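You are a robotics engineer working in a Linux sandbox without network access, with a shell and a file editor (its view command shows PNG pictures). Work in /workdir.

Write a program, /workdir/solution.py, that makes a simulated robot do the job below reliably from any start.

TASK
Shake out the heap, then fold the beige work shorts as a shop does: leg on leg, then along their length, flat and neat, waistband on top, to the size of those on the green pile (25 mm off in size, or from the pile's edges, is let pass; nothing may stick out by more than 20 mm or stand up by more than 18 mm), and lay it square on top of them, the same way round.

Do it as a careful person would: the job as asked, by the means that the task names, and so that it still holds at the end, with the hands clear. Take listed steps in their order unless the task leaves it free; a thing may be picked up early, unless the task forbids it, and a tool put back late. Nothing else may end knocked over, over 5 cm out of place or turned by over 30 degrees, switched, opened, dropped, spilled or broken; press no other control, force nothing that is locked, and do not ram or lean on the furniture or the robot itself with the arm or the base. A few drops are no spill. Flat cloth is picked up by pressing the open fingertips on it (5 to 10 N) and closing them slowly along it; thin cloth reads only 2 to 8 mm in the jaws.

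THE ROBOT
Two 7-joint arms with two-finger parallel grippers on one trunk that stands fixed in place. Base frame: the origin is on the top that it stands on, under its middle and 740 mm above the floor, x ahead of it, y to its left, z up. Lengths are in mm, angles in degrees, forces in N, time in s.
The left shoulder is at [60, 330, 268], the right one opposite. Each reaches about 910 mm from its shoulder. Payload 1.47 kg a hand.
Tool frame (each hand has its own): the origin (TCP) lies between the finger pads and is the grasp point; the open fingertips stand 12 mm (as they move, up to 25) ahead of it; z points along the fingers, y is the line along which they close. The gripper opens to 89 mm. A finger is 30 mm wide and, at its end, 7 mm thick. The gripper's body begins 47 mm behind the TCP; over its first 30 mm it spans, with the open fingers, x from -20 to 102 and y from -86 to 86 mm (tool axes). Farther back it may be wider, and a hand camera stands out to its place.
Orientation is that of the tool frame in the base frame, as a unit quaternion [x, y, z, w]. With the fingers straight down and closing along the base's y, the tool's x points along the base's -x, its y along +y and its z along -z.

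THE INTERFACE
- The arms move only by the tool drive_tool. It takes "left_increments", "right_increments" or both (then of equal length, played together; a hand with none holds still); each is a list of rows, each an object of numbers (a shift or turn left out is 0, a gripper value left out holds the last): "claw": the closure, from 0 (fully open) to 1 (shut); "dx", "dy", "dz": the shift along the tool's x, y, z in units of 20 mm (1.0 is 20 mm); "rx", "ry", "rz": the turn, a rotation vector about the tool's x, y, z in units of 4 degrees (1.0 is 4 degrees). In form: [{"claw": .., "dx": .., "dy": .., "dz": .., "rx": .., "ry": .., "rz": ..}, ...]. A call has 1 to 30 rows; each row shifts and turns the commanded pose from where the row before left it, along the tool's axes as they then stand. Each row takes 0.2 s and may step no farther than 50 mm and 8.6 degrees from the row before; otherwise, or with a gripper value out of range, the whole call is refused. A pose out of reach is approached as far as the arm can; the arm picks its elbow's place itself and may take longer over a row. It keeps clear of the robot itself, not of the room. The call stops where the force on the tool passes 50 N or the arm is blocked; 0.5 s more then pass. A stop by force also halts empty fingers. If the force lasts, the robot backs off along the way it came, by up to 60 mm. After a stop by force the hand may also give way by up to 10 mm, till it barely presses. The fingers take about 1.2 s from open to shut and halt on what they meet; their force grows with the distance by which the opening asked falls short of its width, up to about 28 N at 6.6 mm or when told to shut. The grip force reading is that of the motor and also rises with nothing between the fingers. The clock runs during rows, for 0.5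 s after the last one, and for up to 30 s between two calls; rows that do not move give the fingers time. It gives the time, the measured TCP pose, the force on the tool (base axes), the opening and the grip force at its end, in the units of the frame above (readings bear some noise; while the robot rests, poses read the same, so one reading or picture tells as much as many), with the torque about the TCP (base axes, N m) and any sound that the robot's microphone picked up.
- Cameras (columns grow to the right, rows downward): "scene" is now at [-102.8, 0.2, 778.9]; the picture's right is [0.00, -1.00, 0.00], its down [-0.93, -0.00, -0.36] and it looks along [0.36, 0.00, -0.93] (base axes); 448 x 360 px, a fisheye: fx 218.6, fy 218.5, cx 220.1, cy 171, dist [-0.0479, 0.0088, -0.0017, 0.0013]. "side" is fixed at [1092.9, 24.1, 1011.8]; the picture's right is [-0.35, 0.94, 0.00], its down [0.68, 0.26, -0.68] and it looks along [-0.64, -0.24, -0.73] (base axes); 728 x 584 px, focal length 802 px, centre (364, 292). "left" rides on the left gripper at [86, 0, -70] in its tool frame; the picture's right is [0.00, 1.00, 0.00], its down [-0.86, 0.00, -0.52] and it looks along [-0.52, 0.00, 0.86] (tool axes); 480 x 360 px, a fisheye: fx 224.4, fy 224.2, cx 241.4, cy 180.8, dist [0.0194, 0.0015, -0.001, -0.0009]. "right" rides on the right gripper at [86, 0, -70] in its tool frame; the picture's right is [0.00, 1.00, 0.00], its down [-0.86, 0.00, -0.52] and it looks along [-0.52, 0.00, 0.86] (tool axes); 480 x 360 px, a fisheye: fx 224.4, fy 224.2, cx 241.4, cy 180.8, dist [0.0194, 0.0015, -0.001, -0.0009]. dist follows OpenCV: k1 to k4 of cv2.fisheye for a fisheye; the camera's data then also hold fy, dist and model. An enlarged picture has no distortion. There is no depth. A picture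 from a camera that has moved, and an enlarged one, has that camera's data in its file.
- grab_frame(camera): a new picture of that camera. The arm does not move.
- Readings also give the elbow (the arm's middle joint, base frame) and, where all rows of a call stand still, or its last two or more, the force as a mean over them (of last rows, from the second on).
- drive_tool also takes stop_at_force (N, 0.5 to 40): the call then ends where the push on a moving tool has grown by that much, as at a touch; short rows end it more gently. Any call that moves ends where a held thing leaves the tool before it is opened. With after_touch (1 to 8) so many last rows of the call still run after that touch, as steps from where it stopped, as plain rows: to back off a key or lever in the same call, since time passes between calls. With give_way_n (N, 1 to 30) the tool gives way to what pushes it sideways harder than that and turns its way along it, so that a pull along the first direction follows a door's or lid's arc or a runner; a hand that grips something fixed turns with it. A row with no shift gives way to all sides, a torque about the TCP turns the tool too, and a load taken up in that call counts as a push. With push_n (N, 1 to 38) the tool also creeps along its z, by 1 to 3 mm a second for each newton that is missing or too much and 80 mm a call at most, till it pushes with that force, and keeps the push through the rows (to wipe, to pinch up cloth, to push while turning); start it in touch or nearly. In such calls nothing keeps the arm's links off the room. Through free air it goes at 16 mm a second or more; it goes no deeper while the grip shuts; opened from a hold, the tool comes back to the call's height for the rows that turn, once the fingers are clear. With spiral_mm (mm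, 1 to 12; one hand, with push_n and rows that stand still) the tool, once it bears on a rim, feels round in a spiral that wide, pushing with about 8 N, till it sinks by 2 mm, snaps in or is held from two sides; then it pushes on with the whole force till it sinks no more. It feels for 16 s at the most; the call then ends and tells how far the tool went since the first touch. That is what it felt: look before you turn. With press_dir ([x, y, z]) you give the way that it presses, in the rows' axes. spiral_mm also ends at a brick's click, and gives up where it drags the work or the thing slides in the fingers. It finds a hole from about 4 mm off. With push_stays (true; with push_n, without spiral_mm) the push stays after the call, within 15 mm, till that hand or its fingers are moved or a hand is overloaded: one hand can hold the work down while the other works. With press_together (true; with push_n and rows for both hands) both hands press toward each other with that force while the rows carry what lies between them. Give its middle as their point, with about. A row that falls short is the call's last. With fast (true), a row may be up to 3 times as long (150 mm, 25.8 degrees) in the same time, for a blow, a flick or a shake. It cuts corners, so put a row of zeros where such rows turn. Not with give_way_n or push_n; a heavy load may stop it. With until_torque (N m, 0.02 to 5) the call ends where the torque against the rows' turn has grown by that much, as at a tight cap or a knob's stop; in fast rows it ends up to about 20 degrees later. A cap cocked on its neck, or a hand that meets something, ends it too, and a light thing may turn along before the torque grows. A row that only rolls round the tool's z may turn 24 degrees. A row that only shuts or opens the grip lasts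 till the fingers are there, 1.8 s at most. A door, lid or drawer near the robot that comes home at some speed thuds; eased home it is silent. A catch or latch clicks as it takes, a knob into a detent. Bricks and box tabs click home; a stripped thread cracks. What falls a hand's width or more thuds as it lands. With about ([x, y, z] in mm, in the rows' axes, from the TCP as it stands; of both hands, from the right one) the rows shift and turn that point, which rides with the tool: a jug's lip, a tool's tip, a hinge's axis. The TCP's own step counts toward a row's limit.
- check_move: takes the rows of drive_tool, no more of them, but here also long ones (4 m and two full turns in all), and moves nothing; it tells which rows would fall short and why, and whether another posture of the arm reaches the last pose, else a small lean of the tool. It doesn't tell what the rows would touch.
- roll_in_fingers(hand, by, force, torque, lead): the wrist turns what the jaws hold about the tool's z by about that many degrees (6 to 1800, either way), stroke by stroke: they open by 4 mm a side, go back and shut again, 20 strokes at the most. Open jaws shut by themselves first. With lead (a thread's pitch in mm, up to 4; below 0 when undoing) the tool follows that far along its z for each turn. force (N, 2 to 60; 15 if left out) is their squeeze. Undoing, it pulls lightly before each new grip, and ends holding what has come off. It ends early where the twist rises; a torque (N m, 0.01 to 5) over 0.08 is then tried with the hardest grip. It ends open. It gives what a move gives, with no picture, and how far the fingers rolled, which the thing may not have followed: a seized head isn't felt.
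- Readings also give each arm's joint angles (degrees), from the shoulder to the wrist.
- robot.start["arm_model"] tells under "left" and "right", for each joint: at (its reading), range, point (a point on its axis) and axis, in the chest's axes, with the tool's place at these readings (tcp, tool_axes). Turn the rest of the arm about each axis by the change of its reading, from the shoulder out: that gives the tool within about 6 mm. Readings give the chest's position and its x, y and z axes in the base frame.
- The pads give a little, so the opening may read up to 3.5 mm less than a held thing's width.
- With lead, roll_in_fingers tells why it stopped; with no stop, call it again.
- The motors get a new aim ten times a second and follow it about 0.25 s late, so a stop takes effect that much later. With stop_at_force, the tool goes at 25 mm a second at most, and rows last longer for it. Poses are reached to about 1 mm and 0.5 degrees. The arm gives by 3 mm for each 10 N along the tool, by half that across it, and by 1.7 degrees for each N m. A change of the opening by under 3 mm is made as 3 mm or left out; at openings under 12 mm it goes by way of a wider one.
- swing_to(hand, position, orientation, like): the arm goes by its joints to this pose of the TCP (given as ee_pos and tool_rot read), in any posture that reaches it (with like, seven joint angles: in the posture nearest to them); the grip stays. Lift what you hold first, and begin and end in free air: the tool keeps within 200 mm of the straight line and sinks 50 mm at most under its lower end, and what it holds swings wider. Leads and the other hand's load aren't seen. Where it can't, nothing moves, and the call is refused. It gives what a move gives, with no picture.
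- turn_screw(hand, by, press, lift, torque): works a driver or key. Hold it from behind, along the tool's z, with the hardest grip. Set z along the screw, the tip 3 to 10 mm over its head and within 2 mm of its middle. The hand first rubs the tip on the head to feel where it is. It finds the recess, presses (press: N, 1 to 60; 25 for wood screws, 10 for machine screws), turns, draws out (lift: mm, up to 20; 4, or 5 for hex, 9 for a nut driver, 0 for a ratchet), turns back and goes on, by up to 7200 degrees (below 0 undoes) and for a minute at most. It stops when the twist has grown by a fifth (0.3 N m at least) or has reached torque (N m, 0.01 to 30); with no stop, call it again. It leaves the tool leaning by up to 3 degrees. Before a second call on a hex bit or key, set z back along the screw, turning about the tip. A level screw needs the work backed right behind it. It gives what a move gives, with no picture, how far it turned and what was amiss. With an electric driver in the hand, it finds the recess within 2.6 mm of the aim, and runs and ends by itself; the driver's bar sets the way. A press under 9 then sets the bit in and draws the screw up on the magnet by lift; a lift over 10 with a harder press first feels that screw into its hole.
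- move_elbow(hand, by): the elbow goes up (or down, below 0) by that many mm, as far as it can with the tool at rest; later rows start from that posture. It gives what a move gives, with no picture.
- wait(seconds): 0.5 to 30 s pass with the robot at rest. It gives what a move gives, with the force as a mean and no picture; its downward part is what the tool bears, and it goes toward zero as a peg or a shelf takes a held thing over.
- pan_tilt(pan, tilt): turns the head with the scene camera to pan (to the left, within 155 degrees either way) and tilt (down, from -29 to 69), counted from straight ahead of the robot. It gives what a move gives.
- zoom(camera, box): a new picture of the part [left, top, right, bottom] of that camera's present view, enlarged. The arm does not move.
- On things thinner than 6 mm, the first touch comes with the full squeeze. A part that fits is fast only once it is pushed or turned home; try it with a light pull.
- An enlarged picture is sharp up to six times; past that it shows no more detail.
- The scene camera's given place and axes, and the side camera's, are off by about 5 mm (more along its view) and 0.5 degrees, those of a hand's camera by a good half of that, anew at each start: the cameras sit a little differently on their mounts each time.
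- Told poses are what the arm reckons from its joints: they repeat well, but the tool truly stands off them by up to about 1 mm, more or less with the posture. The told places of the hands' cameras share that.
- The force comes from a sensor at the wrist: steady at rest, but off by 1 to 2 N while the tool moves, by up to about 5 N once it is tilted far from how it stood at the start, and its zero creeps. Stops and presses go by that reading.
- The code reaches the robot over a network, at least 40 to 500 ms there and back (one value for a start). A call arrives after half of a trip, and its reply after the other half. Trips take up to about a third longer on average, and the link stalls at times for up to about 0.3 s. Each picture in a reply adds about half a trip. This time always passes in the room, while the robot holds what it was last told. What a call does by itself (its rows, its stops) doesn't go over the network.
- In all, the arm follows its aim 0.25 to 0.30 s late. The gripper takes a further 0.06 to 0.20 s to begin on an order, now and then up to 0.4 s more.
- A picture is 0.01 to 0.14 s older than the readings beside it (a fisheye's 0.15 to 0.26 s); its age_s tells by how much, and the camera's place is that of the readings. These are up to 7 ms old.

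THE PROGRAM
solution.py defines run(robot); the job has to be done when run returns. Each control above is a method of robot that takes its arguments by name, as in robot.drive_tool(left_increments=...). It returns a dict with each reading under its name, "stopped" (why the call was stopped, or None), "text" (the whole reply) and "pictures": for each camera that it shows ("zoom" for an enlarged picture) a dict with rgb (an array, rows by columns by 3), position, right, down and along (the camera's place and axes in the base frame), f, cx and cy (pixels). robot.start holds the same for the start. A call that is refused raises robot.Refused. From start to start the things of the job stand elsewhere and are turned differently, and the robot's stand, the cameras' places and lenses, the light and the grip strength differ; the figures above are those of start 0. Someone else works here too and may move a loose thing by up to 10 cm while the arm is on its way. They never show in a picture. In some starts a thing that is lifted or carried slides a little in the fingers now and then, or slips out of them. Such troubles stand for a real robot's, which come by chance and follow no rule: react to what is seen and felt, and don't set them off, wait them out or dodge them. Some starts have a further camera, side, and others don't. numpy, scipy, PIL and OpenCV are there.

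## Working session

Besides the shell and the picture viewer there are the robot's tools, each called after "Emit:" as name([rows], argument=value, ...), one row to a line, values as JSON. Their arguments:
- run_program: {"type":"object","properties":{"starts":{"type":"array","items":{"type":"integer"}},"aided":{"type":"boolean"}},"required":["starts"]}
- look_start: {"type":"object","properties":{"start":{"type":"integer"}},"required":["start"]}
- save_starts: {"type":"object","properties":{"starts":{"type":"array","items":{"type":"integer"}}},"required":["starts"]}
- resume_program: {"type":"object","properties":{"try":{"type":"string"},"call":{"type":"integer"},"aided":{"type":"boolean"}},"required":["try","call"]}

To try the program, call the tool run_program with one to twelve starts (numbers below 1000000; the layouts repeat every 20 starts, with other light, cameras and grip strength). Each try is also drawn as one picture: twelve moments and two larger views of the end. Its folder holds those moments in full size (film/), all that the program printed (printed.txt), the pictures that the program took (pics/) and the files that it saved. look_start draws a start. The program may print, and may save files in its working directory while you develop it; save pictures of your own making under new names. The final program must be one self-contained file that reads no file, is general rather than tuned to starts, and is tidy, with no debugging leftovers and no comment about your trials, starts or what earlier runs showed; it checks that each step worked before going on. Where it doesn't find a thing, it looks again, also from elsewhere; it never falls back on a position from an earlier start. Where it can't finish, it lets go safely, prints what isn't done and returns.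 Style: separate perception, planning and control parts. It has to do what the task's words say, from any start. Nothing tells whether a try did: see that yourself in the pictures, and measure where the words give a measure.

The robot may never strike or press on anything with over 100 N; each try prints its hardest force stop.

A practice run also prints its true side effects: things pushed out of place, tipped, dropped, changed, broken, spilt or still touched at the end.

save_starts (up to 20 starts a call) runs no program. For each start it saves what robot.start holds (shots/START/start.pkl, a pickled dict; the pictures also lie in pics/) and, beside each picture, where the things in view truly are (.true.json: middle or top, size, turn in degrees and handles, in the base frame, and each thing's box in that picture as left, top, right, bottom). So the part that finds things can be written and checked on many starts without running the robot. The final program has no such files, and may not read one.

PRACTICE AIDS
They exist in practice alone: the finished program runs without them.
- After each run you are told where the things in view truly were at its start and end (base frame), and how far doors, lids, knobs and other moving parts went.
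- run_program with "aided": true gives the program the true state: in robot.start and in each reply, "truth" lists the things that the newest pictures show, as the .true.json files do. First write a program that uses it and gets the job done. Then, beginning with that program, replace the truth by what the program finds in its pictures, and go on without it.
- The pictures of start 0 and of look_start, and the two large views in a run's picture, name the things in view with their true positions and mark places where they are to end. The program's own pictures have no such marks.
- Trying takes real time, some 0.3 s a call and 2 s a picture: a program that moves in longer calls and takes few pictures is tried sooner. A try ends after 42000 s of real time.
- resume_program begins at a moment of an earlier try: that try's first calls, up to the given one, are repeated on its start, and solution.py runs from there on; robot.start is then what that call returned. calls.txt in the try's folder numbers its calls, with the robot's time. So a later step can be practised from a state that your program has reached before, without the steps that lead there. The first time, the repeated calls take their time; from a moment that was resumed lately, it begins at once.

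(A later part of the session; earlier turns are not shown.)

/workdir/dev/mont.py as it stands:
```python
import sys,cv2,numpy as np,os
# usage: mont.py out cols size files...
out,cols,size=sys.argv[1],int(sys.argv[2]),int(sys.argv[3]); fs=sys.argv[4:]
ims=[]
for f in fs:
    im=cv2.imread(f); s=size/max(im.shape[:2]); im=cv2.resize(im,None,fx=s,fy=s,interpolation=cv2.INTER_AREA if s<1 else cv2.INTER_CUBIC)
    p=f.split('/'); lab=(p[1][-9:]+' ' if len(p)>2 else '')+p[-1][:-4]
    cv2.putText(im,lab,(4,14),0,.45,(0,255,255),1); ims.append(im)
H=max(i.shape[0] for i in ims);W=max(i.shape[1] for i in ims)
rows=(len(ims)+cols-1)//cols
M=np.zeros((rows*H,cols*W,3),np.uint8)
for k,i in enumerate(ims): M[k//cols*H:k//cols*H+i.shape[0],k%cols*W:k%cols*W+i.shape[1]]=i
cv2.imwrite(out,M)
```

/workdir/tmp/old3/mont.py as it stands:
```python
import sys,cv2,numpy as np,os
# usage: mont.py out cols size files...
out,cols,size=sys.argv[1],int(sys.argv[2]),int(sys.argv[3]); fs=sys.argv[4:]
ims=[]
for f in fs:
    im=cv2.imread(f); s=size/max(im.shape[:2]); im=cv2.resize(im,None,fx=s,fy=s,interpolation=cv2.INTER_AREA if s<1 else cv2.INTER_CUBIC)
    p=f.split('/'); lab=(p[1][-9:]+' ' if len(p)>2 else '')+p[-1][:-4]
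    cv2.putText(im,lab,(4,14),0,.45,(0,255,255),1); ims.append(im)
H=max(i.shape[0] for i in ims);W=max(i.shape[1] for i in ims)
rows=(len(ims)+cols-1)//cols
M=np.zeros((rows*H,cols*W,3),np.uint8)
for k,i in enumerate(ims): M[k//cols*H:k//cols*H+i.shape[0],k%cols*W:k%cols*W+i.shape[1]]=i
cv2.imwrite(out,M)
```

```bash
cd /workdir; cut -d'|' -f1 runs/055_start148/log.txt | cut -c1-220; ls runs/055_start148/pics | grep png | tr '\n' ' '; python3 dev/mont.py tmp/m.png 4 480 $(ls runs/055_start148/pics/*.png | grep -v /000_ | head -8) runs/055_start148/view*.png
```

```text
t=104.0 r=468 wait L[417, 122, 559, 70, 6, -4] F[ 0.  -1.  -0.9] w1.6 g28 m127 R[419, -230, 559, 110, 2, 0] F[ 0.4  0.5 -1.3] w2.9 g23 m52  
span 360.5427797076675
t=106.9 r=483 drive L[717, 130, 521, 70, 39, -12] F[ 0.4 -2.   1. ] w1.6 g28 m137 R[718, -235, 521, 110, 36, 6] F[ 0.7  2.7 -1.9] w2.9 g25 m40  
t=110.3 r=501 drive L[724, 125, 89, 70, 2, -1] F[-0.4 -3.4 -0.9] w1.3 g28 m168 R[725, -237, 90, 110, 0, 0] F[ 0.1  2.9 -0.7] w2.9 g24 m45  
t=111.9 r=510 drive L[653, 127, 83, 70, 0, 0] F[ 0.4 -3.  -1.3] w1.3 g28 m155 R[653, -235, 83, 110, 0, 0] F[ 0.6  3.1 -1.2] w2.9 g24 m36  
t=113.4 r=519 drive L[574, 126, 76, 70, 0, 0] F[ 0.7 -2.7 -0.7] w1.3 g28 m143 R[574, -235, 77, 110, 0, 0] F[ 1.3  2.7 -1.1] w2.9 g23 m35  
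t=114.7 r=526 drive L[485, 127, 69, 70, 0, 0] F[-0.1 -0.1 -0.1] w0.0 g22 m134 R[486, -235, 69, 110, 0, 0] F[ 3.   0.7 -0.9] w2.9 g23 m42 stopped in row 3 (left hand): the held thing left the tool; the commanded pose is n
SETBACK the left hand has lost the shorts
t=116.5 r=537 drive L[485, 128, 68, 70, 0, 0] F[-0.4 -0.1 -0.3] w40.0 g0 m134 R[486, -236, 69, 110, 0, 0] F[ 2.6  0.9 -0.9] w2.9 g24 m42  
t=118.0 r=544 drive L[484, 126, 139, 70, 0, 0] F[-0.4 -0.3 -0.4] w40.0 g0 m130 R[486, -236, 69, 110, 0, 0] F[ 2.9  0.6 -0.7] w2.9 g24 m42  
t=118.9 r=548 drive L[484, 127, 149, 70, 0, 0] F[-0.2 -0.1 -0.3] w40.0 g0 m130 R[486, -236, 69, 110, 0, 0] F[ 2.6  0.5 -0.7] w2.9 g24 m42  
trail right facing 0
t=122.2 r=569 swing L[329, 470, 401, 0, 0, 0] F[-0.3 -0.3 -0.4] w40.0 g0 m148 R[486, -236, 69, 110, 0, 0] F[ 2.5  0.4 -0.8] w2.9 g24 m42  
t=124.5 r=592 drive L[330, 470, 400, 0, 0, 0] F[-0.3 -0.2 -0.2] w40.0 g0 m148 R[452, -157, 400, 110, 0, 0] F[ 0.7  0.1 -2.4] w2.9 g24 m61  
t=127.8 r=612 drive L[330, 470, 400, 0, 0, 0] F[ 0.  -0.2  0. ] w40.0 g0 m148 R[410, -92, 720, 164, 32, 30] F[ 0.7  0.5 -3.7] w2.9 g24 m50  
t=129.3 r=621 drive L[330, 470, 400, 0, 0, 0] F[-0.4 -0.3  0. ] w40.0 g0 m148 R[407, -93, 721, 164, 33, 30] F[ 0.6  0.7 -3.1] w2.9 g24 m51  
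t=131.2 r=632 drive L[330, 470, 400, 0, 0, 0] F[-0.2 -0.2  0. ] w40.0 g0 m148 R[501, 136, 701, 165, 44, 47] F[ 0.1  0.4 -3.7] w2.9 g24 m105  
t=132.3 r=638 wait L[330, 470, 400, 0, 0, 0] F[-0.3 -0.3  0. ] w40.0 g0 m148 R[503, 135, 700, 164, 44, 46] F[ 0.3  0.9 -4.1] w2.9 g24 m105  
t=138.0 r=669 drive L[330, 470, 400, 0, 0, 0] F[-0.2 -0.5  0.1] w40.0 g0 m148 R[382, -344, 46, 154, 0, 0] F[0.3 0.6 0.1] w2.9 g23 m38  
t=140.8 r=684 swing L[335, -100, 490, 0, 15, 0] F[ 0.3 -0.4  0.4] w40.0 g0 m98 R[382, -344, 45, 154, 0, 0] F[0.2 0.8 0.1] w2.9 g24 m38  
t=142.3 r=692 drive L[335, -100, 490, 0, 15, 0] F[-0.1 -0.2  0.3] w79.9 g0 m98 R[382, -344, 45, 154, 0, 0] F[-0.1  0.8  0.1] w2.9 g24 m38  
VIEW 1 survey t=142 h[627 130] w2 a110
   own [[565, -29, 9], [609, 124, 2], [385, -129, 1], [381, -348, 9]] neck [384.0, -190.0, 1.0] open 0.38 top 56.0 corners [[612, 153, 10], [522, 186, 12], [366, -335, 13], [457, -340, 12]]
far ends [-51.5]
trail right facing 90
t=149.0 r=735 swing L[329, 470, 400, 0, 0, 0] F[-0.2 -0.3 -0.3] w79.9 g0 m148 R[382, -344, 45, 154, 0, 0] F[ 0.1  1.  -0.2] w2.9 g24 m38  
t=151.5 r=748 drive L[330, 470, 400, 0, 0, 0] F[-0.2 -0.7  0.1] w79.9 g0 m148 R[401, -212, 400, 154, 0, 0] F[ 0.   0.1 -1.7] w2.9 g24 m59  
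t=156.2 r=771 drive L[330, 470, 400, 0, 0, 0] F[-0.1 -0.4 -0.2] w79.9 g0 m148 R[405, -91, 719, 73, 33, 30] F[ 0.6  0.6 -3.2] w2.9 g24 m73  
t=157.9 r=779 drive L[330, 470, 400, 0, 0, 0] F[ 0.1 -0.7 -0.1] w79.9 g0 m148 R[407, -92, 720, 73, 32, 30] F[ 0.   0.5 -3.2] w2.9 g23 m72  
t=159.8 r=788 drive L[330, 470, 400, 0, 0, 0] F[-0.1 -0.6 -0.4] w79.9 g0 m148 R[505, 134, 701, 73, 44, 46] F[ 0.6  0.6 -3.8] w2.9 g23 m77  
t=160.9 r=794 wait L[330, 470, 400, 0, 0, 0] F[ 0.2 -0.6  0. ] w79.9 g0 m148 R[505, 134, 700, 73, 44, 46] F[ 0.9  0.7 -4. ] w2.9 g24 m77  
t=165.8 r=821 drive L[330, 470, 400, 0, 0, 0] F[ 0.  -0.8  0. ] w79.9 g0 m148 R[382, -318, 44, 74, 0, 0] F[-0.4  0.3  0.2] w2.9 g24 m58  
t=168.6 r=839 swing L[335, -101, 490, 0, 15, 0] F[-0.2 -0.5  0.3] w79.9 g0 m98 R[382, -318, 44, 74, 0, 0] F[-0.3  0.3  0.1] w2.9 g23 m58  
t=169.5 r=846 drive L[335, -100, 490, 0, 15, 0] F[-0.2 -0.6  0. ] w79.9 g0 m98 R[382, -318, 44, 74, 0, 0] F[-0.3  0.6  0.1] w2.9 g24 m58  
VIEW 2 survey t=170 h[642 162] w1 a106
   own [[514, -71, 2], [627, 154, 2], [333, -105, 4], [368, -316, 20]] neck [316.0, -146.0, 4.0] open 0.39 top 47.0 corners [[638, 163, 5], [546, 208, 16], [338, -298, 14], [408, -336, 8]]
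far ends [-54.5]
trail right facing 180
t=176.6 r=903 swing L[331, 470, 400, 0, 0, 0] F[-0.3 -0.5 -0.3] w79.9 g0 m148 R[382, -318, 44, 74, 0, 0] F[-0.3  0.5  0.1] w2.9 g24 m58  
t=179.1 r=919 drive L[331, 470, 400, 0, 0, 0] F[-0.2 -0.6 -0.2] w79.9 g0 m148 R[402, -199, 399, 74, 0, 0] F[-0.2  0.4 -1.8] w2.9 g24 m105  
t=183.2 r=942 drive L[331, 470, 400, 0, 0, 0] F[-0.2 -0.7 -0.5] w79.9 g0 m148 R[407, -91, 720, -16, 32, 30] F[ 0.5  0.6 -3.6] w2.9 g23 m105  
t=185.0 r=951 drive L[331, 470, 400, 0, 0, 0] F[-0.4 -0.4 -0.4] w79.9 g0 m148 R[408, -93, 720, -17, 33, 30] F[ 0.6  0.5 -3.4] w2.9 g23 m105  
t=187.1 r=962 drive L[331, 470, 400, 0, 0, 0] F[ 0.  -0.4 -0.2] w79.9 g0 m148 R[504, 135, 699, -17, 44, 46] F[ 0.6  0.5 -3.9] w2.9 g24 m77  
t=188.2 r=967 wait L[331, 470, 400, 0, 0, 0] F[-0.3 -0.4 -0.3] w79.9 g0 m148 R[504, 135, 700, -17, 44, 46] F[ 0.7  0.5 -4.1] w2.9 g24 m77  
t=193.2 r=996 drive L[331, 470, 400, 0, 0, 0] F[-0.3 -0.2 -0.6] w79.9 g0 m148 R[379, -318, 44, -16, 0, 0] F[0.3 0.3 0.3] w2.9 g23 m65  
t=196.7 r=1021 swing L[336, -100, 490, 0, 15, 0] F[ 0.  -0.6  0.1] w79.9 g0 m99 R[379, -317, 44, -17, 0, 0] F[-0.1  0.4  0.3] w2.9 g23 m65  
t=197.6 r=1027 drive L[336, -100, 490, 0, 15, 0] F[ 0.1 -0.6  0.2] w79.9 g0 m99 R[379, -317, 44, -17, 0, 0] F[0.1 0.4 0.3] w2.9 g23 m65  
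VIEW 3 survey t=198 -[604 -12] w2 a114 -[453 150] w18 a118 -[394 132] w2 a121 -[373 104] w1 a102
   own [[417, 37, 16], [432, 77, 2], [388, 21, 80], [383, -304, 22]] neck [348.0, -119.0, 46.0] open 0.29 top 80.0 corners [[595, -10, 15], [422, 141, 14], [293, -159, 13], [387, -320, 17]]
far ends [-14.4 -31.  -34.4 -23.3]
trail right facing 30
t=205.3 r=1097 swing L[331, 470, 400, 0, 0, 0] F[ 0.1 -0.2 -0.3] w79.9 g0 m148 R[379, -318, 44, -17, 0, 0] F[-0.1  0.5  0.2] w2.9 g23 m65  
t=207.8 r=1115 drive L[331, 470, 400, 0, 0, 0] F[-0.1 -0.3 -0.2] w79.9 g0 m148 R[400, -198, 400, -17, 0, 0] F[ 0.   0.4 -1.7] w2.9 g23 m105  
t=213.7 r=1149 drive L[331, 470, 400, 0, 0, 0] F[ 0.1 -0.2 -0.5] w79.9 g0 m148 R[407, -91, 720, 133, 32, 30] F[ 0.4  0.7 -3.1] w2.9 g24 m70  
t=215.2 r=1158 drive L[331, 470, 400, 0, 0, 0] F[ 0.1 -0.2 -0.3] w79.9 g0 m148 R[408, -93, 719, 133, 32, 30] F[ 0.8  0.1 -3.7] w2.9 g23 m71  
t=217.1 r=1169 drive L[331, 470, 400, 0, 0, 0] F[ 0.  -0.1 -0.2] w79.9 g0 m148 R[503, 135, 701, 134, 44, 46] F[ 0.3  0.6 -3.8] w2.9 g24 m78  
t=218.2 r=1176 wait L[331, 470, 400, 0, 0, 0] F[-0.1 -0.2 -0.3] w79.9 g0 m148 R[504, 135, 700, 134, 44, 46] F[ 0.7  0.7 -4.5] w2.9 g23 m78  
t=223.1 r=1203 drive L[331, 470, 400, 0, 0, 0] F[ 0.1  0.  -0.3] w79.9 g0 m148 R[381, -318, 44, 134, 0, 0] F[0.2 0.2 0.3] w2.9 g24 m60  
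t=226.7 r=1226 swing L[335, -100, 490, 0, 15, 0] F[ 0.1 -0.3  0.4] w79.9 g0 m94 R[381, -318, 44, 134, 0, 0] F[ 0.2 -0.1  0.2] w2.9 g23 m61  
t=227.5 r=1231 drive L[335, -100, 490, 0, 15, 0] F[ 0.1 -0.3  0.2] w79.9 g0 m94 R[381, -318, 44, 134, 0, 0] F[0.4 0.2 0.6] w2.9 g23 m61  
VIEW 4 survey t=228 -[634  68] w0 a135 -[635 126] w1 a93
   own [[528, -62, 2], [609, 111, 2], [390, -123, 2], [382, -320, 5]] neck [375.0, -176.0, 1.0] open 0.34 top 64.0 corners [[628, 125, 12], [524, 167, 26], [380, -324, 13], [433, -340, 5]]
far ends [-42.6 -46. ]
t=232.8 r=1268 drive L[335, -100, 490, 0, 15, 0] F[ 0.4 -0.2  0.5] w79.9 g0 m94 R[381, -318, 44, 134, 0, 0] F[ 0.  -0.1  0.1] w39.6 g0 m60  
t=234.3 r=1276 drive L[335, -100, 490, 0, 15, 0] F[ 0.5 -0.4  0.3] w79.9 g0 m94 R[381, -318, 114, 134, 0, 0] F[ 0.   0.  -0.1] w39.6 g0 m92  
t=235.2 r=1277 drive L[335, -100, 490, 0, 15, 0] F[ 0.  -0.4  0.2] w79.9 g0 m94 R[381, -319, 151, 134, 0, 0] F[ 0.1 -0.1  0.3] w39.6 g0 m92  
far tip
eases [579.5 176.5] [('left', -25, 35), ('right', -25, 9)]
t=239.1 r=1280 swing L[335, -100, 490, 0, 15, 0] F[ 0.3 -0.2  0.2] w79.9 g0 m94 R[250, -335, 850, 0, 70, 0] F[ 1.4  0.9 -1.3] w39.6 g0 m49  
t=241.7 r=1282 swing L[570, 156, 180, -25, 0, 0] F[ 0.  -0.2  0.1] w79.9 g0 m130 R[250, -335, 850, 0, 70, 0] F[ 1.4  0.8 -1.4] w39.6 g0 m50  
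t=243.0 r=1282 drive L[570, 155, 180, -25, 0, 0] F[-0.2 -0.3 -0.2] w70.0 g0 m130 R[250, -335, 850, 0, 70, 0] F[ 1.6  1.  -1.4] w39.6 g0 m50  
confirm left [579.5 176.5] [-3.8 -8.8] 20
t=246.3 r=1287 drive L[570, 155, 180, -25, 0, 0] F[ 0.  -0.3 -0.1] w36.0 g0 m130 R[250, -335, 850, 0, 70, 0] F[ 1.2  0.9 -1.6] w39.6 g0 m50  
t=247.8 r=1289 drive L[565, 144, 41, -25, 0, 0] F[0.5 0.  0.4] w36.0 g0 m143 R[250, -335, 850, 0, 70, 0] F[ 1.5  1.  -1.2] w39.6 g0 m50  
t=257.6 r=1370 drive L[568, 144, 29, -25, 1, 0] F[0.2 0.3 6.7] w2.9 g12 m144 R[250, -335, 850, 0, 70, 0] F[ 1.1  0.9 -1.2] w39.6 g0 m50  
t=258.5 r=1378 drive L[565, 145, 33, -25, 0, 0] F[ 0.2 -0.3  0.4] w2.9 g11 m144 R[250, -335, 850, 0, 70, 0] F[ 1.5  0.8 -1.6] w39.6 g0 m50  
t=259.9 r=1388 drive L[565, 146, 32, -25, 0, 0] F[0.1 0.2 0.1] w5.6 g0 m144 R[250, -335, 850, 0, 70, 0] F[ 1.5  1.  -1.6] w39.6 g0 m50  
t=261.2 r=1398 drive L[565, 146, 33, -25, 0, 0] F[ 0.2 -0.2  0.1] w2.3 g28 m144 R[250, -335, 850, 0, 70, 0] F[ 1.4  0.7 -1.5] w39.6 g0 m50  
trail left
t=263.8 r=1414 drive L[493, 32, 401, -25, 0, 0] F[-0.2 -0.3 -1.3] w2.3 g28 m123 R[250, -335, 850, 0, 70, 0] F[ 1.5  1.1 -1.4] w39.6 g0 m50  
t=267.1 r=1432 drive L[405, -66, 720, -63, 37, -38] F[ 0.5  0.6 -0.8] w2.3 g28 m116 R[250, -335, 850, 0, 70, 0] F[ 1.7  0.7 -1.2] w39.6 g0 m50  
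t=268.6 r=1441 drive L[408, -65, 717, -63, 36, -39] F[ 1.3 -0.2 -1.5] w2.3 g28 m114 R[250, -335, 850, 0, 70, 0] F[ 1.2  0.6 -1.3] w39.6 g0 m50  
t=270.3 r=1449 drive L[503, -251, 705, -64, 51, -67] F[-0.2  0.3  0.4] w2.3 g28 m126 R[250, -335, 850, 0, 70, 0] F[ 1.3  0.6 -1.4] w39.6 g0 m49  
t=271.4 r=1455 wait L[503, -250, 703, -64, 51, -67] F[ 0.8  0.2 -0.7] w2.3 g28 m126 R[250, -335, 850, 0, 70, 0] F[ 1.1  1.  -1.4] w39.6 g0 m50  
t=276.7 r=1487 drive L[290, 188, 45, -63, -2, 1] F[-0.7  0.4  3.6] w2.3 g28 m88 R[250, -335, 850, 0, 70, 0] F[ 1.3  0.7 -1.4] w39.6 g0 m50  
t=278.6 r=1504 drive L[290, 188, 45, -63, -2, 1] F[-0.4  0.2  1.5] w39.2 g0 m87 R[250, -335, 850, 0, 70, 0] F[ 1.4  0.8 -1.4] w39.6 g0 m50  
t=280.1 r=1515 drive L[292, 186, 114, -63, -1, 1] F[ 0.   0.2 -0.4] w39.6 g0 m122 R[250, -335, 850, 0, 70, 0] F[ 1.3  0.7 -1.4] w39.6 g0 m50  
t=281.0 r=1517 drive L[292, 186, 150, -63, 0, 0] F[-0.1  0.  -0.4] w39.6 g0 m139 R[250, -335, 850, 0, 70, 0] F[ 1.2  0.9 -1.5] w39.6 g0 m50  
t=282.9 r=1518 swing L[330, 471, 400, 0, 0, 0] F[-0.2  0.2 -0.1] w39.6 g0 m149 R[250, -334, 850, 0, 70, 0] F[ 1.4  1.1 -1.2] w39.6 g0 m50  
t=284.4 r=1521 swing L[330, 471, 400, 0, 0, 0] F[0.1 0.  0.2] w39.6 g0 m149 R[334, -100, 489, 0, 15, 0] F[0.1 0.5 0.2] w39.6 g0 m70  
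t=285.9 r=1522 drive L[331, 470, 400, 0, 0, 0] F[ 0.4 -0.1  0.3] w39.6 g0 m149 R[335, -100, 490, 0, 15, 0] F[0.1 0.  0.3] w79.6 g0 m70  
VIEW 5 survey t=286 B[ 309 -147] w23 a125 -[ 393 -190] w6 a105 h[ 531 -175] w3 a91 -[384 188] w7 a71 -[320 268] w7 a110 -[293 281] w8 a99 -[225 255] w4 a125 -[203 205] w1 a137
   own [[527, -163, 4], [351, 216, 21], [323, 97, 6], [310, -131, 3]] neck [314.0, 39.0, 1.0] open 0.36 top 72.0 corners [[533, -173, 10], [291, 277, 8], [208, 209, 24], [390, -189, 7]]
OUT OF BUDGET
081_left.png 082_right.png 085_side.png 087_side.png 089_side.png 092_side.png 094_side.png 110_left.png 111_zoom.png 112_zoom.png 113_zoom.png 126_left.png 127_zoom.png 128_zoom.png 129_zoom.png 142_left.png 143_zoom.png 144_zoom.png 145_zoom.png 146_zoom.png 147_zoom.png 148_zoom.png 160_left.png 161_zoom.png 162_zoom.png 163_zoom.png 164_zoom.png 172_left.png 173_zoom.png 195_right.png 196_zoom.png 197_zoom.png 198_zoom.png 199_zoom.png 200_zoom.png 201_zoom.png 202_zoom.png 203_zoom.png 204_zoom.png 205_zoom.png 
```

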